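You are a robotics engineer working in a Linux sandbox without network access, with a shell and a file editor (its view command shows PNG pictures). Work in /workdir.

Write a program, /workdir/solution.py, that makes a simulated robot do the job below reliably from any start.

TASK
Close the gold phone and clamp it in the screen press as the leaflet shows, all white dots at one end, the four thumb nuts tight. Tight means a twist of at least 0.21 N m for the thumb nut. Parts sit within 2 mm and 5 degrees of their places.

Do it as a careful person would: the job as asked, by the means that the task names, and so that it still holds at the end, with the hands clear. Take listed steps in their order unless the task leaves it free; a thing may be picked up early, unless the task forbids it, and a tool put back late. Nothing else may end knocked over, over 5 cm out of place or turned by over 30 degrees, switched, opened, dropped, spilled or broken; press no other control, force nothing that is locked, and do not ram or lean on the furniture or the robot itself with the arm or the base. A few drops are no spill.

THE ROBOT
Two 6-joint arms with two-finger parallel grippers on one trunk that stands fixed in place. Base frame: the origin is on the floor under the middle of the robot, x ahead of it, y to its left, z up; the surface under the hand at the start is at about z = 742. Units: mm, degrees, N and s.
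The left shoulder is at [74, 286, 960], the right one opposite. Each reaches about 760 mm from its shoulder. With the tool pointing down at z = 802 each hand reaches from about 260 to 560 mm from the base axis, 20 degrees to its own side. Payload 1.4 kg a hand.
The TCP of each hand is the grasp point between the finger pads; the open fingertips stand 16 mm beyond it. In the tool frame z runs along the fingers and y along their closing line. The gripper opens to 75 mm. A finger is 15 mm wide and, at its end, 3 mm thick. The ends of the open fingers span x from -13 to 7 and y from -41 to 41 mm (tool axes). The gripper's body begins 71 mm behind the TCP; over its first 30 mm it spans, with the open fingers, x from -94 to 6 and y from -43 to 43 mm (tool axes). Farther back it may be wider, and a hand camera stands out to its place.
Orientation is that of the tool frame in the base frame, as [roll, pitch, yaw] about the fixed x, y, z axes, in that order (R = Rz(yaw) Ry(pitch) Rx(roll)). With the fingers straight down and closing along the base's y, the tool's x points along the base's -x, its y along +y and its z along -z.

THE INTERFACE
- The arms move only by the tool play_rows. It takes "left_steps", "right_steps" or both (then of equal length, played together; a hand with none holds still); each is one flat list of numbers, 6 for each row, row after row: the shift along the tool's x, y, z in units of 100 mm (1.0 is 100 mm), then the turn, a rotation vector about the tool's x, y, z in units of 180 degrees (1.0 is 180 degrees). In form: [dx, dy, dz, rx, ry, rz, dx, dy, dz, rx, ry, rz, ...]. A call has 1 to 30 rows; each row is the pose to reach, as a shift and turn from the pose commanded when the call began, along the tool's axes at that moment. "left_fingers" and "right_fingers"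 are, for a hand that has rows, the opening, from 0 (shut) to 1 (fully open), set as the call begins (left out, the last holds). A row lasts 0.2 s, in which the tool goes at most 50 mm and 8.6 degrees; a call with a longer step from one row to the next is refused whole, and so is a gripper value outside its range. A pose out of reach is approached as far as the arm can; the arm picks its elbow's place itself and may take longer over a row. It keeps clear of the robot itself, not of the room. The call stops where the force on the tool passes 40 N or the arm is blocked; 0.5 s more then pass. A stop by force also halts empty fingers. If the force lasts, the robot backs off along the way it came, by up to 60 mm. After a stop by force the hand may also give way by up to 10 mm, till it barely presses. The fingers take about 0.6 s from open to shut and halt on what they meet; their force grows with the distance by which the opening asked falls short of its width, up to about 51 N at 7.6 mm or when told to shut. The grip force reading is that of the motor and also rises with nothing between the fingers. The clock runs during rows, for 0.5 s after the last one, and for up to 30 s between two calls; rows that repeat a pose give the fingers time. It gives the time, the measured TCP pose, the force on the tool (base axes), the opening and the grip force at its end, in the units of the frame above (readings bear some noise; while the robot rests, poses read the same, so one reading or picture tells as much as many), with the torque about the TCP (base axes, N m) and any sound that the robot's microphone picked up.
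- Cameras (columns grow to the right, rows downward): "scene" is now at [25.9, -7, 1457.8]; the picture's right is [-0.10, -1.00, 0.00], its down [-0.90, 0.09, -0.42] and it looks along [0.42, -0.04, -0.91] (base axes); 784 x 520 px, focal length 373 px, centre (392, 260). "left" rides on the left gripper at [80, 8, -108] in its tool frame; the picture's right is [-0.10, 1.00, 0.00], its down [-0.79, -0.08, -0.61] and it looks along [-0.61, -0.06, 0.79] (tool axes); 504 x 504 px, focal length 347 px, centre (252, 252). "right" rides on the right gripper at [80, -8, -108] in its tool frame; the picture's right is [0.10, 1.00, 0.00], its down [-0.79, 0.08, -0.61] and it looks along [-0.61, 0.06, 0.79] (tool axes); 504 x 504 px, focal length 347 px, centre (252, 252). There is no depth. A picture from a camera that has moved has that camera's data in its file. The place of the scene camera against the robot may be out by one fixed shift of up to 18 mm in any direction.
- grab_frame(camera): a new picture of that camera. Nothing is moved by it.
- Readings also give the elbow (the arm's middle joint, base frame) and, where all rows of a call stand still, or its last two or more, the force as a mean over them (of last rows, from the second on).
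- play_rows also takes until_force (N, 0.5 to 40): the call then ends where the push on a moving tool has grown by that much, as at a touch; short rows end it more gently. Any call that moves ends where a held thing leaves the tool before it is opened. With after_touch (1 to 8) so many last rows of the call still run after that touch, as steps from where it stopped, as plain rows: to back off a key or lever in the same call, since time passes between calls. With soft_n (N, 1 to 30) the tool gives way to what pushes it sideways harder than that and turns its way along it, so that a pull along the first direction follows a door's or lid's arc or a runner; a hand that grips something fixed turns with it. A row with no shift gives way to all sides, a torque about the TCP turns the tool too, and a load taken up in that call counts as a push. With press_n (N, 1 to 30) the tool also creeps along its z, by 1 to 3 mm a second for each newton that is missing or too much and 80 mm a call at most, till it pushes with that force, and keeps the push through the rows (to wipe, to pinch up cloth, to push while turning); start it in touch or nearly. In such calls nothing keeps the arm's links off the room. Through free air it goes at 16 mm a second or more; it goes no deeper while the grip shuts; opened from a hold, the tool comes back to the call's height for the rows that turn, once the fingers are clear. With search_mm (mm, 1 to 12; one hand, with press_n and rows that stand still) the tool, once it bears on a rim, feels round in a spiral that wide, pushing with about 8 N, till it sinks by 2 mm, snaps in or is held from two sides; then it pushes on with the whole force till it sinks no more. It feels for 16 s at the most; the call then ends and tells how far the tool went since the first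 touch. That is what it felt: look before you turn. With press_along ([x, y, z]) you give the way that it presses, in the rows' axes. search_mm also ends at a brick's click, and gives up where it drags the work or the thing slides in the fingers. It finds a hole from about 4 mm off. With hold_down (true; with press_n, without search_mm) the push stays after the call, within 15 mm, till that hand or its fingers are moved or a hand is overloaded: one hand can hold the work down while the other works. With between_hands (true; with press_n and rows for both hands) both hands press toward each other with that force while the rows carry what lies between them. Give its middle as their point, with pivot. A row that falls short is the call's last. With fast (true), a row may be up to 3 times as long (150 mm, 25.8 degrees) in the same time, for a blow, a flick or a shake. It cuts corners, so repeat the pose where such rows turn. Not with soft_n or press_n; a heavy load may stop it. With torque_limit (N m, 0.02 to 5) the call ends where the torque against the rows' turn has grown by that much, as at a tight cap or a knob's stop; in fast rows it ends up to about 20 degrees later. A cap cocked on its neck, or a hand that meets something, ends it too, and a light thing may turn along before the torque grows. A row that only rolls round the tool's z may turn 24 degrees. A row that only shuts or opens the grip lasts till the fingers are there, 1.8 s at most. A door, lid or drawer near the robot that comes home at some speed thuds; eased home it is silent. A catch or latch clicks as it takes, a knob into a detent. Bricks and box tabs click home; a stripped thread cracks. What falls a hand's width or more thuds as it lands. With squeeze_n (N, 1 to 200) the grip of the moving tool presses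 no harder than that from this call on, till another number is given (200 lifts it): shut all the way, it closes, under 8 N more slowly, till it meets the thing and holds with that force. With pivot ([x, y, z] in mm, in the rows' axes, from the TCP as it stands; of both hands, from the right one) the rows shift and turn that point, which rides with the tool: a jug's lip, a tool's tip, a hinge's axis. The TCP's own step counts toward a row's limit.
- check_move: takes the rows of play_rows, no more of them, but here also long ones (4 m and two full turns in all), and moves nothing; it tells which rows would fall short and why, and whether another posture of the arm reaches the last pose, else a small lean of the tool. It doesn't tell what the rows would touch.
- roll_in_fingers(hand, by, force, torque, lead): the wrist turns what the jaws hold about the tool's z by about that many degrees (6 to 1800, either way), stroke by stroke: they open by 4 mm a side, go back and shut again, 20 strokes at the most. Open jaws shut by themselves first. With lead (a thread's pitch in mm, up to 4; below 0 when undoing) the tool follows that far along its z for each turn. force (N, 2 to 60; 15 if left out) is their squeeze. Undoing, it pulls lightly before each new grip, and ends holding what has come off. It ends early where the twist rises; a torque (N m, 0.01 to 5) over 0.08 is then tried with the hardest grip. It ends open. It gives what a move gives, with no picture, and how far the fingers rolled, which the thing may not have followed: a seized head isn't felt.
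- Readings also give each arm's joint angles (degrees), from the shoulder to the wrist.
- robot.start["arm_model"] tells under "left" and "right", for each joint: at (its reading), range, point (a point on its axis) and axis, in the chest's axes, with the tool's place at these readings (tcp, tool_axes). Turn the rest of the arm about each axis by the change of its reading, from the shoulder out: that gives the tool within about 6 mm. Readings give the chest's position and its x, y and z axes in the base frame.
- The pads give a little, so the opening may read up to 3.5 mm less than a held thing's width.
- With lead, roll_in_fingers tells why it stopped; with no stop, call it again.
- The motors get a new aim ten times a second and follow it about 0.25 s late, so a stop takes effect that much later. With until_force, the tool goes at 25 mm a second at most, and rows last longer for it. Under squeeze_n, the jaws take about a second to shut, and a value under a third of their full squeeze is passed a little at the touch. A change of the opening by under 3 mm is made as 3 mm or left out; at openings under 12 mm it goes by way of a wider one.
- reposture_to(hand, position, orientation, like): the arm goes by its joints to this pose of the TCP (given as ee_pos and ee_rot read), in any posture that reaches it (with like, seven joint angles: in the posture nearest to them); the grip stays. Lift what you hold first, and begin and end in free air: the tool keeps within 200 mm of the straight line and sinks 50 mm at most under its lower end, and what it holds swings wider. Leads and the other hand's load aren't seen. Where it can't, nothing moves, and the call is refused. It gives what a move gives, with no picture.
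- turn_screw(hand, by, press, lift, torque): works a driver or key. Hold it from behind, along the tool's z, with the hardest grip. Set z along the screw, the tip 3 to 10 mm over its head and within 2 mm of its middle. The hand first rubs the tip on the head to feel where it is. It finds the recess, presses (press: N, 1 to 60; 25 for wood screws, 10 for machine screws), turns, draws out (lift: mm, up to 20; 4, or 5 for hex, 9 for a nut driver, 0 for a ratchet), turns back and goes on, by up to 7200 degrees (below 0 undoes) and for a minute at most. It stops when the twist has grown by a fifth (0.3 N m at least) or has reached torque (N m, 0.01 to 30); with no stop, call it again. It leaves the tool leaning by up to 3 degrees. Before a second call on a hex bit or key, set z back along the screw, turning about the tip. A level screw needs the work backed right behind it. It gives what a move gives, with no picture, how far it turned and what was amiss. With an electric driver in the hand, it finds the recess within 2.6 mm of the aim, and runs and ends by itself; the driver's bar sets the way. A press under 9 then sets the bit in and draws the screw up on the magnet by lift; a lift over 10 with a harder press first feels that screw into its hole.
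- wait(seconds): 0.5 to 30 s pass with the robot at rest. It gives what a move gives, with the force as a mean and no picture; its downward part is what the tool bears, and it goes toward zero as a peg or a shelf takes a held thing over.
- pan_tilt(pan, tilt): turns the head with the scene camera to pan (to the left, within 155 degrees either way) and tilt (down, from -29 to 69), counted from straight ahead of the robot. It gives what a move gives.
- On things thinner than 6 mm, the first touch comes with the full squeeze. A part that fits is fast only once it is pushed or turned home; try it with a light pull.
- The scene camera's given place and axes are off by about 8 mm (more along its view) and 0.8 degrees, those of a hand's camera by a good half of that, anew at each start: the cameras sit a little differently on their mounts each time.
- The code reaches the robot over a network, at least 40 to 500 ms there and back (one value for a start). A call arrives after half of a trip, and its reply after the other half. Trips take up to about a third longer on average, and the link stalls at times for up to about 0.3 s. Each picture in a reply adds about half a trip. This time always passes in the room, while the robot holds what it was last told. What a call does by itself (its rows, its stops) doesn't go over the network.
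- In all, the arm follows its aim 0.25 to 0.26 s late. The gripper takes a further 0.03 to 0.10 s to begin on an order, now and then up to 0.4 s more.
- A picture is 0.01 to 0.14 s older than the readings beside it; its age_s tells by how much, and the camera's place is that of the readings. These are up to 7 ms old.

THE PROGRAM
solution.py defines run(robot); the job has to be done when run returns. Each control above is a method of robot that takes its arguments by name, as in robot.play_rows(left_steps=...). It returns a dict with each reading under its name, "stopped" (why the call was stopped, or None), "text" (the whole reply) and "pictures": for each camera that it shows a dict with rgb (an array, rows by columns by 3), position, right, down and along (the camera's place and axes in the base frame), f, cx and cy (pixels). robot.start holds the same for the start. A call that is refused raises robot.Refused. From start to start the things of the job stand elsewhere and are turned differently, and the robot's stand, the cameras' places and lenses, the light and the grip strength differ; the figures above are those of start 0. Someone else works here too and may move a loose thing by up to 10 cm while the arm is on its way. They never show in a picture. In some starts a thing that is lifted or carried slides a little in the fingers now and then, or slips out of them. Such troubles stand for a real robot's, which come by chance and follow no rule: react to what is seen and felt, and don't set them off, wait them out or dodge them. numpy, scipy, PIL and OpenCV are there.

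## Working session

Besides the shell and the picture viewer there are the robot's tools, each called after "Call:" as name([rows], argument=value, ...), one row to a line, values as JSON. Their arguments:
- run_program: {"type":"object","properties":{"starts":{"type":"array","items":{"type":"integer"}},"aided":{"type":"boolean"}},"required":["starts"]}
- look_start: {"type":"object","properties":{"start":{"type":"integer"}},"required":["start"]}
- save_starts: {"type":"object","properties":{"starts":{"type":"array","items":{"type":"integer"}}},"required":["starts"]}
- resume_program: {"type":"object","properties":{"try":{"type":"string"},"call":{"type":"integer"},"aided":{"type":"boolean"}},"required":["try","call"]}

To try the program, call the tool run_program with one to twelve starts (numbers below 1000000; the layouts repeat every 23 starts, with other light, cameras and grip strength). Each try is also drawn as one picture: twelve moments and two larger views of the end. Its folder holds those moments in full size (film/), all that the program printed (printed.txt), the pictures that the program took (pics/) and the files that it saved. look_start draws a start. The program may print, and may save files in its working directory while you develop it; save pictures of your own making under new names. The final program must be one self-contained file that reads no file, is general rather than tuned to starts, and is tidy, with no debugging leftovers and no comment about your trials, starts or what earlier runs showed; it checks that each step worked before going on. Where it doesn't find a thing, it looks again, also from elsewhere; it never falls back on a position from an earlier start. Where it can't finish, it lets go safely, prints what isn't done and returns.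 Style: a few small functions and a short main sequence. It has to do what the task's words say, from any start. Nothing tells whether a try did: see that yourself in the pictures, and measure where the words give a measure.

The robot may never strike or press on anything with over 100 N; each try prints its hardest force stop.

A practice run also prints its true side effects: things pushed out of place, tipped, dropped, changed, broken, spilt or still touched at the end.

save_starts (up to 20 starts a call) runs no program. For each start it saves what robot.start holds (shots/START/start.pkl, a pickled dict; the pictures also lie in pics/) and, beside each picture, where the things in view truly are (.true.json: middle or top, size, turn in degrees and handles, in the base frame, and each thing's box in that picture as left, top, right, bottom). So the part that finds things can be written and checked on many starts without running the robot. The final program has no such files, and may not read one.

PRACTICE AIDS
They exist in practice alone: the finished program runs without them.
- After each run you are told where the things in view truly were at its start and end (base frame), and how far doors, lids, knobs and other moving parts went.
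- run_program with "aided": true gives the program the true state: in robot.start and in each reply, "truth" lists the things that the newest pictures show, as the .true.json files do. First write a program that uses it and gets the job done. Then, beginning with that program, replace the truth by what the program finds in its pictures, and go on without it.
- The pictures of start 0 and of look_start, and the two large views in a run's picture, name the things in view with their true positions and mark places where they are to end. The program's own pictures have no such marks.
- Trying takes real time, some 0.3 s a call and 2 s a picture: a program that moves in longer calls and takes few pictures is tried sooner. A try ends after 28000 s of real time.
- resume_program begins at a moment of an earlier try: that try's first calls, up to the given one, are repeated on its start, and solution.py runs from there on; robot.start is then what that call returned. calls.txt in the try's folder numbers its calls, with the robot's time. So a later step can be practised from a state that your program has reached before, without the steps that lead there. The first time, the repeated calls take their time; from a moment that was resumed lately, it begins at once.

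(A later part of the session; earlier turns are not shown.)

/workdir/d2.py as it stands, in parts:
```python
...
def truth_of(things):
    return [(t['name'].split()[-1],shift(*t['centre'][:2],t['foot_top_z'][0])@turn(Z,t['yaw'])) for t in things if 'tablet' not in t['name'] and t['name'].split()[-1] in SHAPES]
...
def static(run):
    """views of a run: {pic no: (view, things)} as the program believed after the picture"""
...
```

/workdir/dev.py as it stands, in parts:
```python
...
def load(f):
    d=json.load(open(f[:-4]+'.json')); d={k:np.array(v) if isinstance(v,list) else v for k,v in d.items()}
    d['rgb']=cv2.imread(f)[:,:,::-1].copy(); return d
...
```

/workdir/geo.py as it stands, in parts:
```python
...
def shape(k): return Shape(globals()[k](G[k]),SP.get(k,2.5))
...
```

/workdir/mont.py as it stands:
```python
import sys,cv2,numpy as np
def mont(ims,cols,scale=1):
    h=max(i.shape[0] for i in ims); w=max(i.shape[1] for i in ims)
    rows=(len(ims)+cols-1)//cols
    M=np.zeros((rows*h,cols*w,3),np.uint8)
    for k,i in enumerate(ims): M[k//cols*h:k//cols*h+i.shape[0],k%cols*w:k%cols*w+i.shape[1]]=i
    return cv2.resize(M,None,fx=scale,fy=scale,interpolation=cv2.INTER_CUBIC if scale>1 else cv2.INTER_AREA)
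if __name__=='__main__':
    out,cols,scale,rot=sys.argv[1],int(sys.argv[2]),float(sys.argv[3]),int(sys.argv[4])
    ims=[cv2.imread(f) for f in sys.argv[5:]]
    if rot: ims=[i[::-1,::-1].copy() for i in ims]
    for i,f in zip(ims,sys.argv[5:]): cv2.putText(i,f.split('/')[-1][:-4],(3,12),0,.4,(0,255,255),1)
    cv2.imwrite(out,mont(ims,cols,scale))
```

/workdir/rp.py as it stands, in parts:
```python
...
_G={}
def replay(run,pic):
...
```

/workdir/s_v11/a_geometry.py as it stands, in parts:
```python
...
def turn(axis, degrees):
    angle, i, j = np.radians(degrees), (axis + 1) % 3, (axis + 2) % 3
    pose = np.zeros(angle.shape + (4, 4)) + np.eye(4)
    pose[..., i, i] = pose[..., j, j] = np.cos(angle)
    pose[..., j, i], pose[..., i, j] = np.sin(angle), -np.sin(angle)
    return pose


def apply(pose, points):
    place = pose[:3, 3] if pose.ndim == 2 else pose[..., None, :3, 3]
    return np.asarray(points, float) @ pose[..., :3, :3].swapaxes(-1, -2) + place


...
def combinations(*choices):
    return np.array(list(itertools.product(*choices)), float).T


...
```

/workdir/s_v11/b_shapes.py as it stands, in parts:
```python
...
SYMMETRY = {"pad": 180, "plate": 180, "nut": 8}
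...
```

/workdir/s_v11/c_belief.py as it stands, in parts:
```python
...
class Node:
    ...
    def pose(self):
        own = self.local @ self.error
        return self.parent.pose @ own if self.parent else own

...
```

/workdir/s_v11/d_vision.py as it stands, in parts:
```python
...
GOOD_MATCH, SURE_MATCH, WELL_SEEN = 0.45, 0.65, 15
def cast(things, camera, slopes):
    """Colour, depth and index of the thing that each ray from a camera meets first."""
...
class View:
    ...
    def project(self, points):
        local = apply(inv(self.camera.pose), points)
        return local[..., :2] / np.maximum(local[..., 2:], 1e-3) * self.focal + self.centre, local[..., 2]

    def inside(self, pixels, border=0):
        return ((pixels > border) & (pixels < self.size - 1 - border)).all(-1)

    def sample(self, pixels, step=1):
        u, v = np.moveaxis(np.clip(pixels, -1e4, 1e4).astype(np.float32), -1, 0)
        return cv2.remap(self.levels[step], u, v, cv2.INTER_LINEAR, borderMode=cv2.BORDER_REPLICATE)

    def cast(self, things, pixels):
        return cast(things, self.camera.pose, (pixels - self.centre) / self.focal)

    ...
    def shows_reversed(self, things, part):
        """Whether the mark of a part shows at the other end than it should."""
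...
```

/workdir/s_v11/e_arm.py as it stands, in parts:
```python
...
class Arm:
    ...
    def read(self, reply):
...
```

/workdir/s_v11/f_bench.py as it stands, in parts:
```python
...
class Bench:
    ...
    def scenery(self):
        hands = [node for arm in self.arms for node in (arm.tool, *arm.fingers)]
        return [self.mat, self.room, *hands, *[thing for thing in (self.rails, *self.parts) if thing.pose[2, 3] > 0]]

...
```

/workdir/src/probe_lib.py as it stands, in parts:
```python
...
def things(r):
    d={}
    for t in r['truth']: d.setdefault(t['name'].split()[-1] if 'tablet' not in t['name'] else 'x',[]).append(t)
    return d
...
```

View /workdir/pics/m1.png

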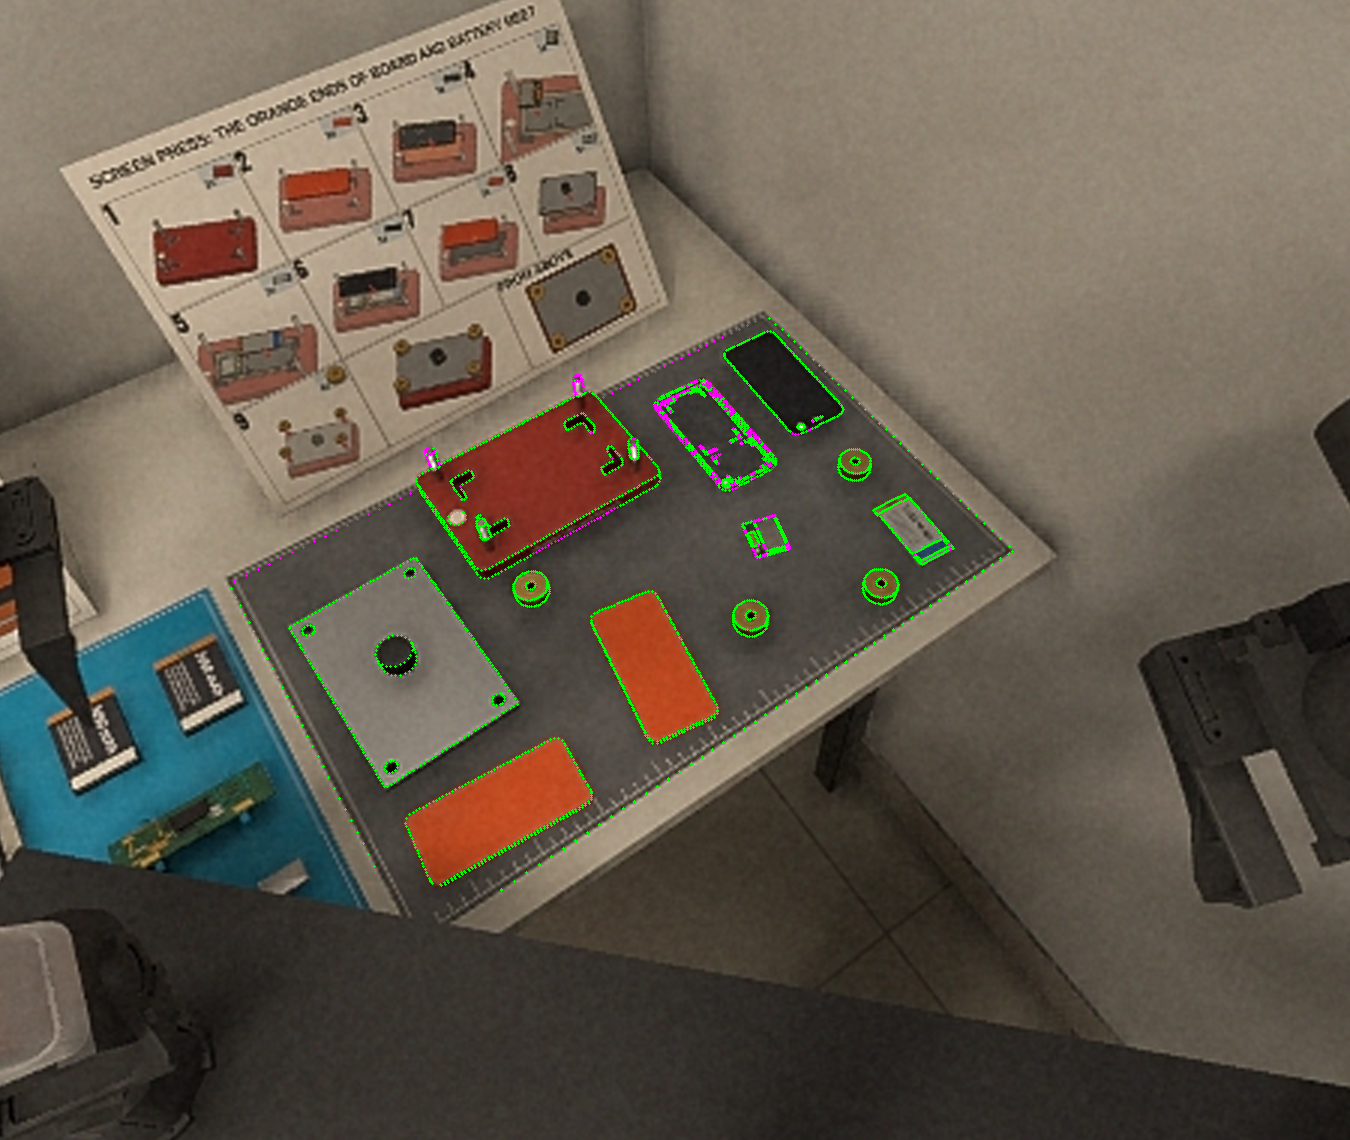

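View /workdir/pics/m2.png

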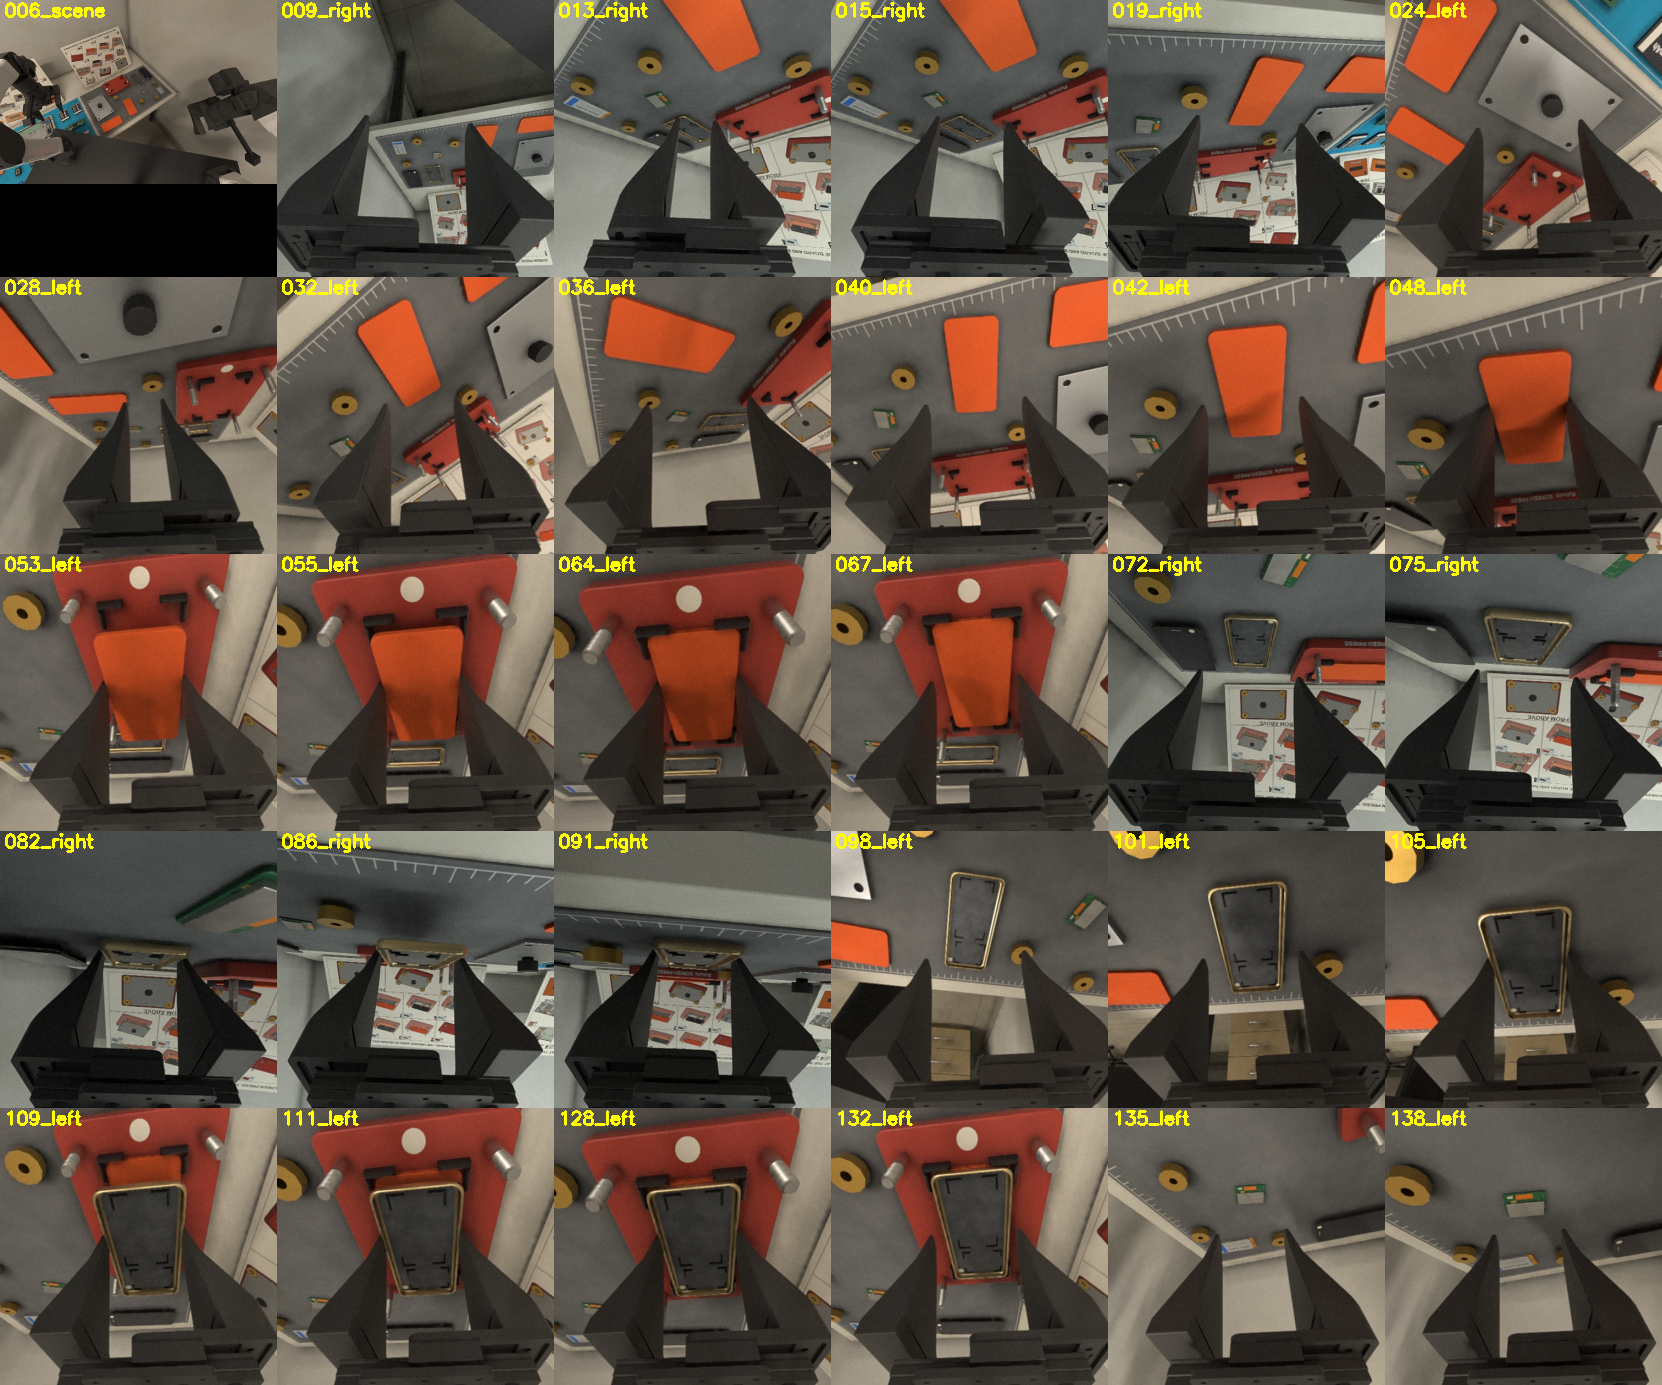

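```bash
cd /workdir && ls shots | head -30 | tr '\n' ' '; ls shots/3/pics; cat > t69.py <<'E'
"""pictures just after a part was let go over the press"""
import sys,glob,json,os,cv2,numpy as np
from mont import mont
def base_of(s):
    T=json.load(open(f'shots/{s%23}/pics/000_scene.true.json'))
    T=T if isinstance(T,list) else T.get('things',T)
    return np.array([t for t in T if 'press base' in t['name']][0]['middle'][:2])
def pics(d):
    s=int(d.split('start')[1]); B=base_of(s)
    F=sorted(glob.glob(d+'/pics/*.png'),key=lambda f:int(os.path.basename(f).split('_')[0]))
    out=[];prev=None
    for f in F:
        j=json.load(open(f[:-4]+'.json'))
        if 'scene' in f: prev=None; continue
        p=np.array(j['position']); R=np.array([j['right'],j['down'],j['along']]).T
        tcp=p+R@np.array([0,-2,134.])
        if prev is not None and np.linalg.norm((tcp-prev)[:2])<14 and 18<(tcp-prev)[2] and np.linalg.norm(tcp[:2]-B)<60:
            out.append(f)
        prev=tcp
    return out
def tile(f,size):
    im=cv2.resize(cv2.imread(f)[::-1,::-1][120:504,60:444],(size,size),interpolation=cv2.INTER_AREA)
    cv2.putText(im,f.split('start')[1][:3]+' '+os.path.basename(f).split('_')[0],(4,14),0,.5,(0,255,255),2); return im
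if __name__=='__main__':
    ims=[]
    for r in sys.argv[4:]:
        for d in sorted(glob.glob(f'runs/{r}_start*')):
            F=pics(d)
            for k in map(int,sys.argv[1].split(',')):
                if -len(F)<=k<len(F): ims.append(tile(F[k],int(sys.argv[3])))
    cv2.imwrite('pics/m.png',mont(ims,int(sys.argv[2])))
E
python3 t69.py 1 8 215 050 054 055 057 058
```

```text
0 1 10 11 12 13 14 15 16 17 18 19 2 20 21 22 3 4 5 6 7 8 9 000_left.json
000_left.png
000_left.true.json
000_right.json
000_right.png
000_right.true.json
000_scene.json
000_scene.png
000_scene.true.jsonTraceback (most recent call last):
  File "/workdir/t69.py", line 28, in <module>
    F=pics(d)
  File "/workdir/t69.py", line 9, in pics
    s=int(d.split('start')[1]); B=base_of(s)
                                  ~~~~~~~^^^
  File "/workdir/t69.py", line 7, in base_of
    return np.array([t for t in T if 'press base' in t['name']][0]['middle'][:2])
                    ~~~~~~~~~~~~~~~~~~~~~~~~~~~~~~~~~~~~~~~~~~~~~~^^^^^^^^^^
KeyError: 'middle'
```

View /workdir/pics/m.png

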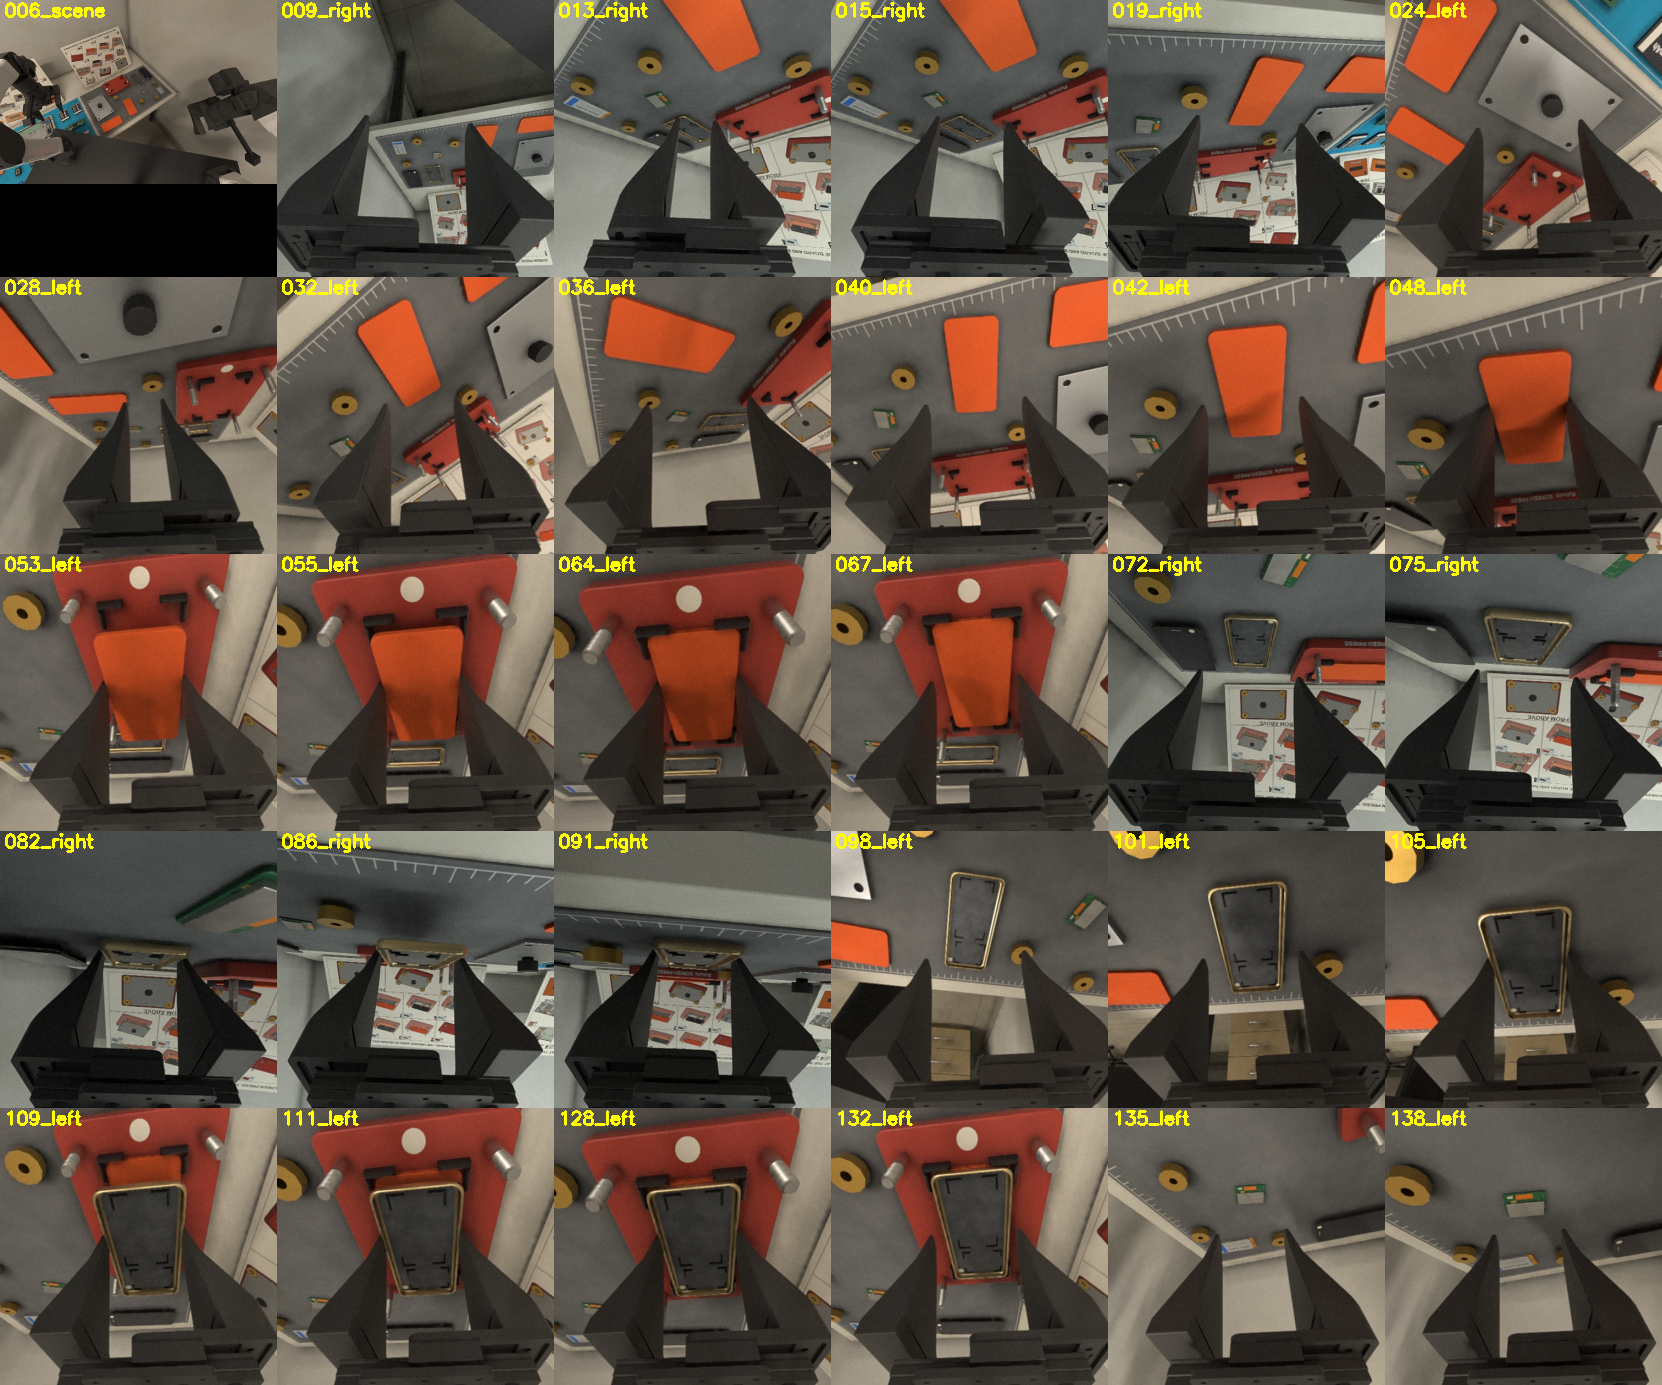

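```bash
cd /workdir && head -c 500 shots/3/pics/000_scene.true.json; python3 - <<'E'
import re
s=open('/workdir/t69.py').read()
s=s.replace("return np.array([t for t in T if 'press base' in t['name']][0]['middle'][:2])","t=[t for t in T if 'press base' in t['name']][0]\n    return np.array([v for v in t.values() if isinstance(v,list) and len(v)==3 and v[2]>700][0][:2])")
open('/workdir/t69.py','w').write(s)
E
python3 t69.py 1 8 215 050 054 055 057 058 && echo ok
```

```text
{"time_s": 0.0, "things": [{"name": "screen press base", "centre": [559.0, 240.0, 770.0], "size": [180.0, 122.0, 55.0], "yaw": -44.0, "tilt": 0, "foot_top_z": [742.0, 797.0], "box": [297, 149, 388, 226]}, {"name": "pressing pad", "centre": [269.0, 190.0, 744.0], "size": [124.0, 58.0, 5.0], "yaw": -49.0, "tilt": 0, "foot_top_z": [742.0, 747.0], "box": [297, 284, 364, 335]}, {"name": "open gold phone", "centre": [643.0, 99.0, 745.0], "size": [124.0, 58.0, 7.0], "yaw": 43.0, "tilt": 0, "foot_top_z"ok
```

View /workdir/pics/m.png

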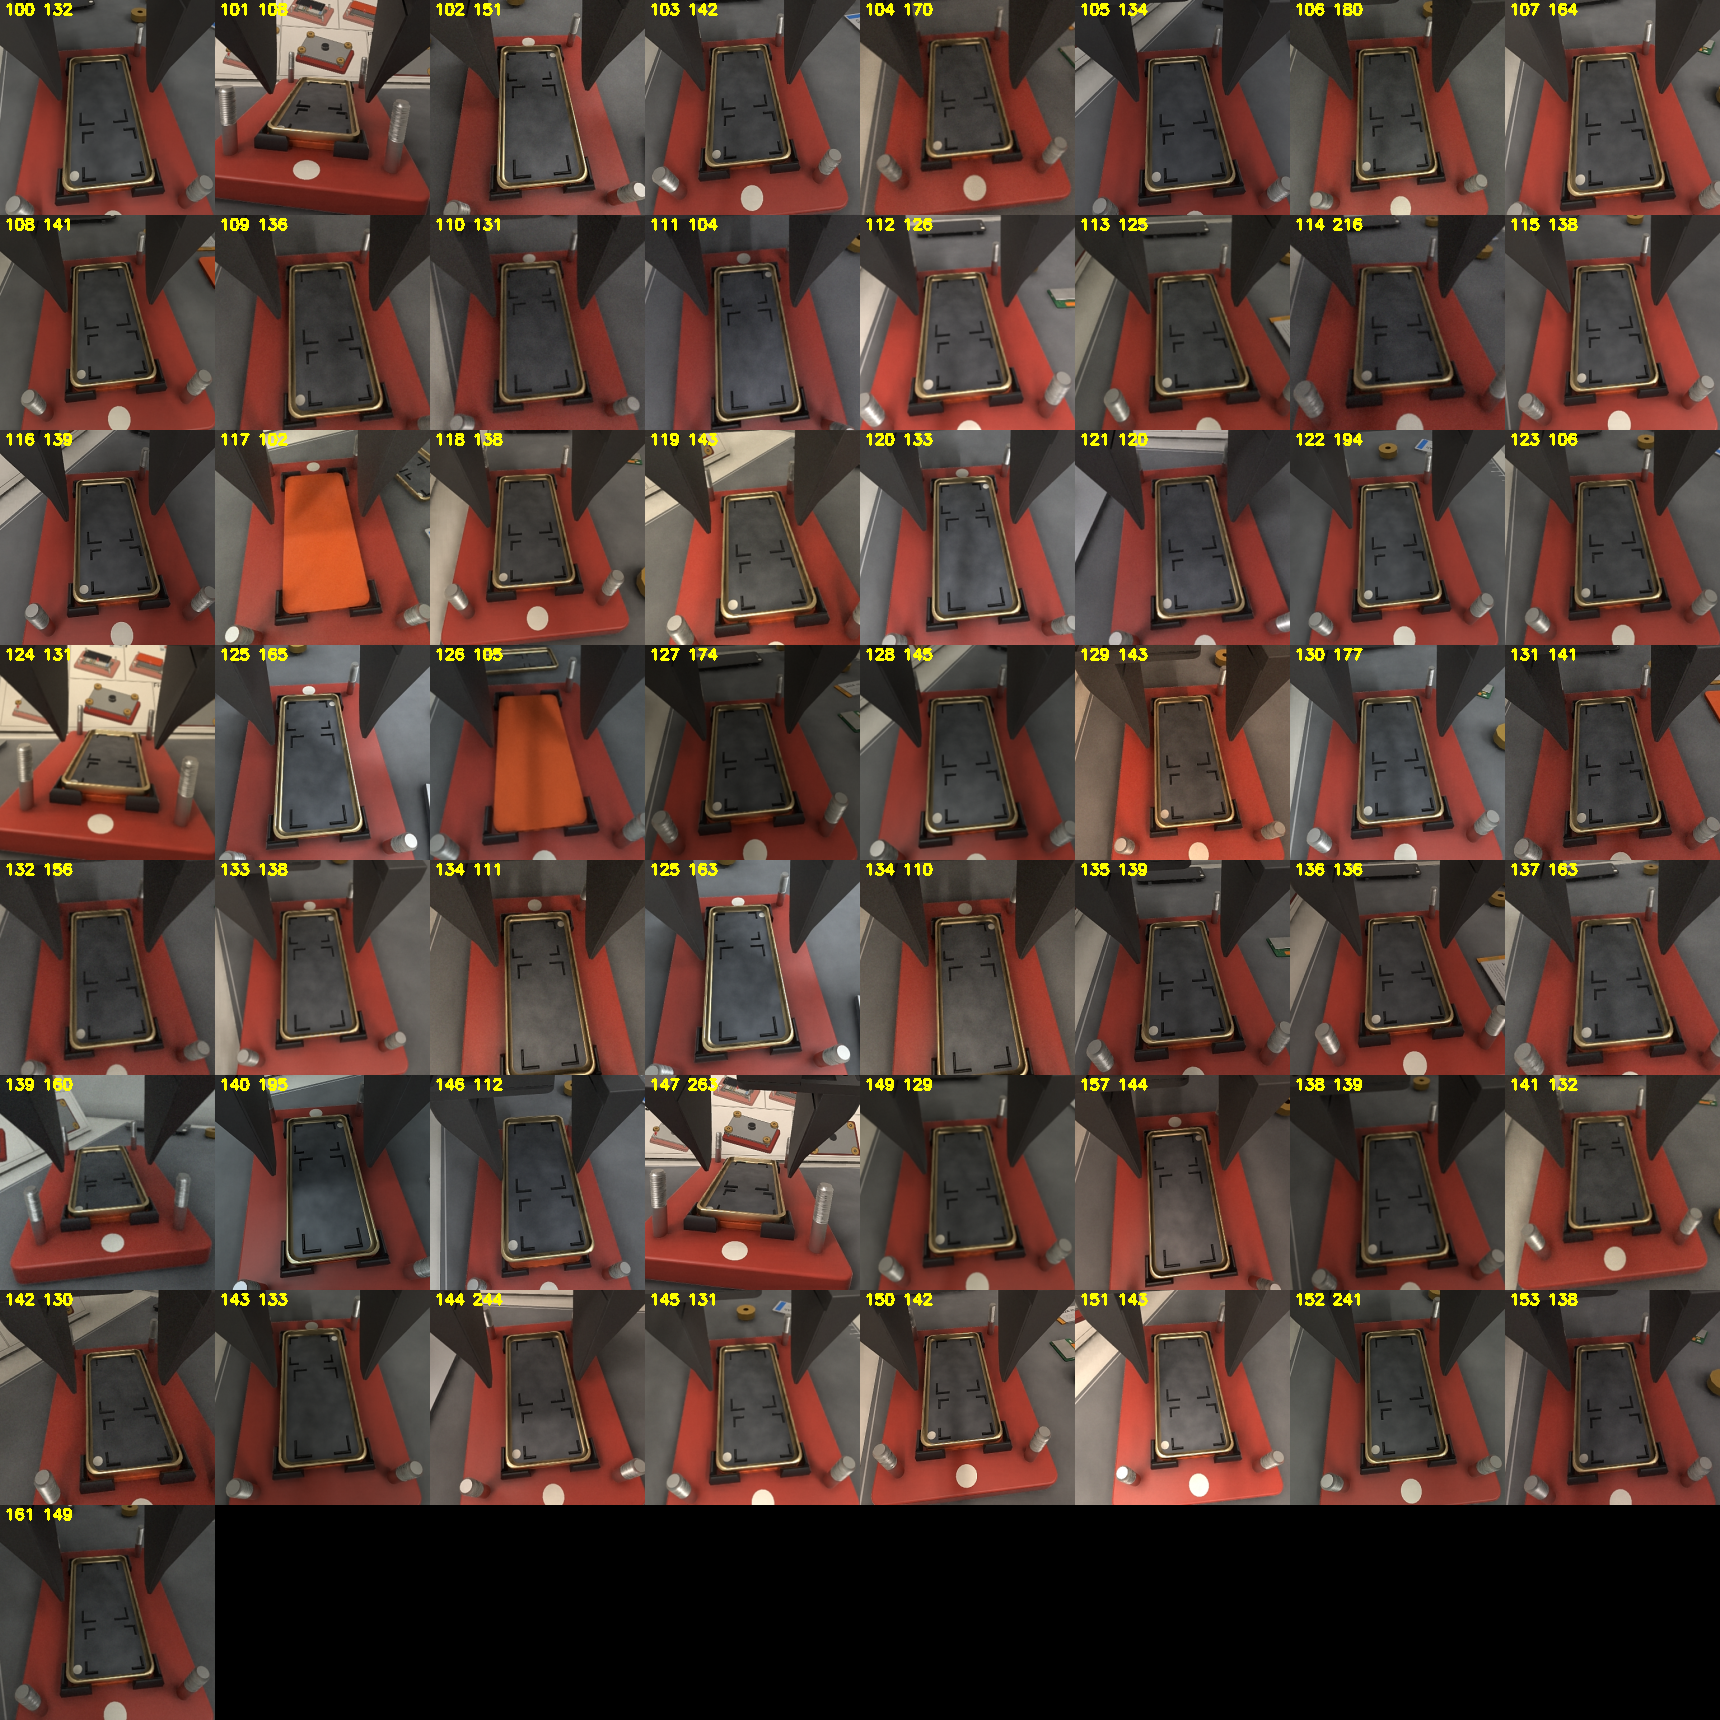

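```bash
cd /workdir && cat d2.py | head -70; for d in runs/0[345]*_start*; do if [ -f $d/calls.pkl ]; then echo $d $(du -sm $d/calls.pkl | cut -f1); fi; done | awk '$2>30' | tr '\n' ';'; cat t62.py | head -30
```

```text
import json,pickle,glob,time,sys,os
from mont import mont
for _f in sorted(glob.glob('/workdir/s/[a-y]_*.py')): exec(compile(open(_f).read(),_f,'exec'))
np.set_printoptions(precision=2,suppress=True,linewidth=200)
def campose(p):
    U,_,V=np.linalg.svd(np.stack([p['right'],p['down'],p['along']],1)); return from_axes(U@V,p['position'])
def draw(view,things,wanted=None,scale=2,crop=None):
    im=cv2.resize(view.rgb[:,:,::-1].astype(np.uint8),None,fx=scale,fy=scale,interpolation=cv2.INTER_CUBIC)
    E=Edges(view,things,wanted or [t for t in things if len(t.shape.samples)],1,3)
    if len(E.owner):
      off,q=E.nearest(np.zeros(len(E.owner)),1)
      for p,o,qq in zip((E.pixels+.5)*scale,off,q):
        cv2.circle(im,(int(p[0]),int(p[1])),0 if scale<3 else 1,(0,255,0) if abs(o)<1.3 and qq>.5 else (255,0,255),-1)
    if crop: im=im[int(crop[2]*scale):int(crop[3]*scale),int(crop[0]*scale):int(crop[1]*scale)].copy()
    return im
def truth_of(things):
    return [(t['name'].split()[-1],shift(*t['centre'][:2],t['foot_top_z'][0])@turn(Z,t['yaw'])) for t in things if 'tablet' not in t['name'] and t['name'].split()[-1] in SHAPES]
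def loadall(f):
    out=[]
    with open(f,'rb') as h:
        while True:
            try: out.append(pickle.load(h))
            except Exception: return out
def rundir(run): return sorted(glob.glob(f'/workdir/runs/{run}*'))[0] if not os.path.isdir(f'/workdir/runs/{run}') else f'/workdir/runs/{run}'
def calls(run): return loadall(rundir(run)+'/calls.pkl')
def dev_log(*a): print(*['%.2f'%x if isinstance(x,float) else x for x in a])
def dev_view(*a): pass
def dev_mark(*a): pass
exec('def dev_find'+open('/workdir/devhead.py').read().split('def dev_find')[1])
def static(run):
    """views of a run: {pic no: (view, things)} as the program believed after the picture"""
    C={c[3]:c for c in calls(run)}; out={}
    S=dict(SHAPES,palm=PALM,deck=DECK,**{'f1':FINGERS[1],'f-1':FINGERS[-1]})
    for v in loadall(rundir(run)+'/views.pkl'):
        k=v['call']
        while C[k][0]!='grab_frame': k-=1
        out[v['pic']]=(v,list(C[k][2]['pictures'].values())[0])
    def get(i):
        v,p=out[i]; B=Belief(); cam=Node(B,None,v['camera'],[0]*6); T=[]
        for kind,pose,m,s,idx,par in v['things']:
            t=Node(B,None,pose,[0]*6,S[kind],kind if kind in SHAPES else 'robot'); t.match,t.seen,t.idx,t.par,t.name=m,s,idx,par,kind; T.append(t)
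        return View({**p,'rgb':p['rgb'] if p['rgb'].ndim==3 else cv2.imdecode(p['rgb'],1)},cam),T
    get.keys=list(out); get.raw=out
    return get
def meas(r,side): return from_axes(Rotation.from_euler('xyz',r[side+'_ee_rot'],degrees=True).as_matrix(),r[side+'_ee_pos'])
def chain(run,side):
    C=calls(run); cmd=meas(C[0][2],side); out=[]; q=joints_for(side,cmd)
    for name,kw,r,n in C[1:]:
        if name=='play_rows' and side+'_steps' in kw:
            rows=np.reshape(kw[side+'_steps'],(-1,6))*np.repeat((100,180),3)
            P=np.array([cmd]+[cmd@from_twist(x) for x in rows]); cmd=P[-1]
            if 'now the measured' in r['text']: cmd=meas(r,side)
            out.append(dict(n=n,Q=joints_for(side,P),q0=q,q=joints_for(side,meas(r,side)),r=r,kw=kw)); q=out[-1]['q']
        elif 'now the measured' in r.get('text',''): cmd=meas(r,side)
    return out
def torques(side,q,r):
    L=list(itertools.accumulate(link_steps(side,q),np.matmul)); p=L[-1][:3,3]
    F,M=np.array(r[side+'_wrist_force']),np.array(r[side+'_torque'])
    return np.array([L[k+1][:3,AXES[k]]@(M+np.cross(p-L[k+1][:3,3],F)/1000) for k in range(6)])
def fineq(r,side='left'):
    j=np.array(r[side+'_joint angles']); s=-1 if side=='left' else 1
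    q=np.array([s*j[0],j[1],j[3]-13.76,j[4]+13.76,s*(j[5]-90),s*j[6]]); T=tool_pose(side,q)
    J=np.array([to_twist(inv(T)@tool_pose(side,q+.01*e))/.01 for e in np.eye(6)]).T
    return q+np.linalg.solve(J.T@J+np.eye(6),J.T@to_twist(inv(T)@meas(r,side)))
def plot(series,out='/workdir/pics/m.png',w=1500,h=170):
    ims=[]
    for name,Y in series:
        Y=np.array(Y,float); im=np.full((h,w,3),255,np.uint8); lo,hi=Y.min(),Y.max(); sc=(h-14)/(hi-lo+1e-9)
        cv2.line(im,(0,int(h-7+lo*sc)),(w,int(h-7+lo*sc)),(200,200,200)); cv2.line(im,(0,h-1),(w,h-1),(0,0,0))
        for y,c in zip(Y,[(255,0,0),(0,0,255),(0,160,0),(0,0,0)]):
runs/031_start24 68;runs/031_start25 36;runs/031_start27 62;runs/031_start28 52;runs/031_start29 101;runs/031_start30 42;runs/031_start34 64;runs/031_start36 66;runs/031_start37 70;runs/031_start43 55;runs/032_start44 54;runs/032_start45 68;runs/032_start46 55;runs/032_start47 60;runs/032_start48 56;runs/032_start49 53;runs/032_start50 58;runs/032_start51 57;runs/032_start52 41;runs/032_start53 51;runs/032_start54 56;runs/032_start55 53;runs/038_start56 50;runs/038_start57 52;runs/038_start58 61;runs/038_start59 36;runs/038_start60 41;runs/038_start61 47;runs/038_start62 52;runs/038_start63 50;runs/038_start64 63;runs/038_start66 56;runs/038_start71 53;runs/043_start69 53;runs/043_start70 45;runs/043_start72 44;runs/043_start73 57;runs/043_start74 46;runs/043_start75 61;runs/043_start76 49;runs/043_start77 43;runs/043_start78 43;runs/043_start79 49;runs/043_start82 49;runs/043_start83 49;runs/044_start80 48;runs/044_start81 54;runs/044_start84 52;runs/044_start85 51;runs/044_start86 61;runs/044_start87 48;runs/044_start88 47;runs/044_start89 65;runs/044_start90 59;runs/044_start91 78;runs/044_start93 51;runs/044_start94 48;runs/048_start0 31;runs/048_start11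 37;runs/048_start13 31;runs/049_start13 38;runs/049_start16 31;runs/049_start3 39;runs/051_start105 51;runs/053_start23 66;runs/053_start26 56;runs/053_start31 59;runs/053_start32 53;runs/053_start33 65;runs/053_start35 57;runs/053_start38 62;runs/053_start41 53;runs/056_start125 48;runs/056_start134 41;from rp import *
import d2,t28
def log(*a): print(*['%.2f'%x if isinstance(x,float) else x for x in a])
d2.dev_log=log
for run in sys.argv[1:]:
    with open(f'runs/{run}/calls.pkl','rb') as h: C=[pickle.load(h) for _ in range(7)]
    k=[i for i,c in enumerate(C) if c[0]=='grab_frame'][0]
    b,v=t28.setup(C[0][2],C[k-1][2],C[k][2]['pictures']['scene']); d2.views=lambda *a:[v]
    try: survey(b,[b.mat,*b.parts])
    except Trouble as e: print(e)
```

```bash
cd /workdir && cat s/c_belief.py | sed -n 1,80p; head -20 s/a_geometry.py; cat > t70.py <<'E'
from rp import *
import copy
def measure(v,things,part):
    mark=part.shape.solids[1].corners
    low,high=mark.min(0),mark.max(0)
    points=mark.mean(0)+combinations(np.linspace(-1,1,8),np.linspace(-1,1,8),(0,)).T*((high-low)/2+(high-low)[:2].min()*0.3)
    pixels=v.project(apply(part.pose,np.vstack([points,points*(-1,-1,1)])))[0]
    twin=copy.copy(part); twin.error=part.error@turn(Z,180.)
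    one,_,o1=v.cast(things,pixels); other,_,o2=v.cast([twin if t is part else t for t in things],pixels)
    known=v.inside(pixels)&(o1==things.index(part))&(o2==o1)
    eye=apply(inv(part.pose),v.camera.pose[:3,3])-np.vstack([points,points*(-1,-1,1)])
    scale=v.focal*eye[:,2]/norm(eye,axis=1)**2
    return dict(seen=v.sample(pixels[None])[0].astype(np.float16),one=one.astype(np.float16),other=other.astype(np.float16),known=known,scale=scale.astype(np.float16))
if __name__=='__main__':
    out=[]
    runs=[os.path.basename(d) for r in ('053','044','043','038') for d in sorted(glob.glob(f'runs/{r}_start*'))]
    for run in runs[int(sys.argv[1])::2]:
        try: replay(run,static(run).keys[0])
        except Exception as e: print(run,e); continue
        import rp
        for pic in rp._G[run][0].keys[:110]:
            b,v,tr=replay(run,pic); T=dict(truth_of(tr or [])); things=b.scenery()
            for p in b.parts:
                if p.kind in SYMMETRY or p not in things or p.seen<=WELL_SEEN or p.match<=GOOD_MATCH: continue
                m=measure(v,things,p)
                if m['known'].sum()==0: continue
                right=None if p.kind not in T else bool(T[p.kind][:2,0]@p.pose[:2,0]>0)
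                out.append(dict(m,run=run,pic=pic,kind=p.kind,match=p.match,right=right,head=v.camera is b.head,free=p.parent is b.room,held=any(p.parent is a.tool for a in b.arms),old=bool(v.shows_reversed(things,p))))
    pickle.dump(out,open(f'rev{sys.argv[1]}.pkl','wb'))
E
export OPENBLAS_NUM_THREADS=1; (time python3 t70.py 0) 2>&1 & python3 t70.py 1; wait
```

```text
# ---------------------------------------------------------------- belief

class Node:
    """A frame that hangs on a parent frame; `error` is what the pictures have taught about it."""

    def __init__(self, belief, parent, local, sigma, shape=None, kind="robot"):
        self.belief, self.shape, self.kind = belief, shape, kind
        self.rows = slice(len(belief.cov), len(belief.cov) + 6)
        belief.nodes.append(self)
        belief.cov = np.pad(belief.cov, (0, 6))
        self.seen = self.match = self.wound = 0.0
        self.hang(parent, local, sigma)

    @property
    def pose(self):
        own = self.local @ self.error
        return self.parent.pose @ own if self.parent else own

    def rests_on(self, other):
        return bool(self.parent) and (self.parent is other or self.parent.rests_on(other))

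    def hang(self, parent, local, sigma):
        self.parent, self.local, self.error = parent, local, np.eye(4)
        self.forget(1.0, sigma)

    def forget(self, share, sigma):
        """Lets a share of what was learnt fade back to zero, give or take `sigma`."""
        kept = np.sqrt(1 - share)
        self.error = from_twist(kept * to_twist(self.error))
        self.belief.cov[self.rows] *= kept
        self.belief.cov[:, self.rows] *= kept
        self.doubt(np.sqrt(share) * np.array(sigma))

    def doubt(self, sigma):
        self.belief.cov[self.rows, self.rows] += np.diag(np.square(sigma))

    def jacobian(self, frame):
        """How all errors move this node, as a twist in `frame`."""
        result, back, node = np.zeros((6, len(self.belief.cov))), inv(frame), self
        while node:
            pose = back @ node.pose
            result[:, node.rows] = np.kron(np.eye(2), pose[:3, :3])
            result[:3, node.rows][:, 3:] = np.radians(np.cross(pose[:3, 3], pose[:3, :3].T).T)
            node = node.parent
        return result


class Belief:
    """All frames and the joint covariance of their errors."""

    def __init__(self):
        self.nodes, self.cov = [], np.zeros((0, 0))

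    def save(self):
        return self.cov.copy(), [dict(vars(node)) for node in self.nodes]

    def restore(self, saved):
        self.cov = saved[0].copy()
        for node, state in zip(self.nodes, saved[1]):
            vars(node).update(state)

    def nudge(self, change):
        for node in self.nodes:
            node.error = node.error @ from_twist(change[node.rows])
"""Closes the gold phone and clamps it in the screen press.

Shape models are matched to the pictures. One Kalman filter holds the places of the parts and the errors of
the arms and cameras, so that every picture improves both. Units: mm, degrees, N and N m.
"""
import contextlib
import itertools
from typing import NamedTuple

import cv2
import numpy as np
from numpy.linalg import inv, norm
from scipy import fft
from scipy.linalg import block_diag
from scipy.ndimage import gaussian_filter1d, maximum_filter1d
from scipy.optimize import linprog
from scipy.spatial import ConvexHull
from scipy.spatial.transform import Rotation

X, Y, Z = 0, 1, 2

real	1m33.424s
user	1m30.289s
sys	0m1.543s
```

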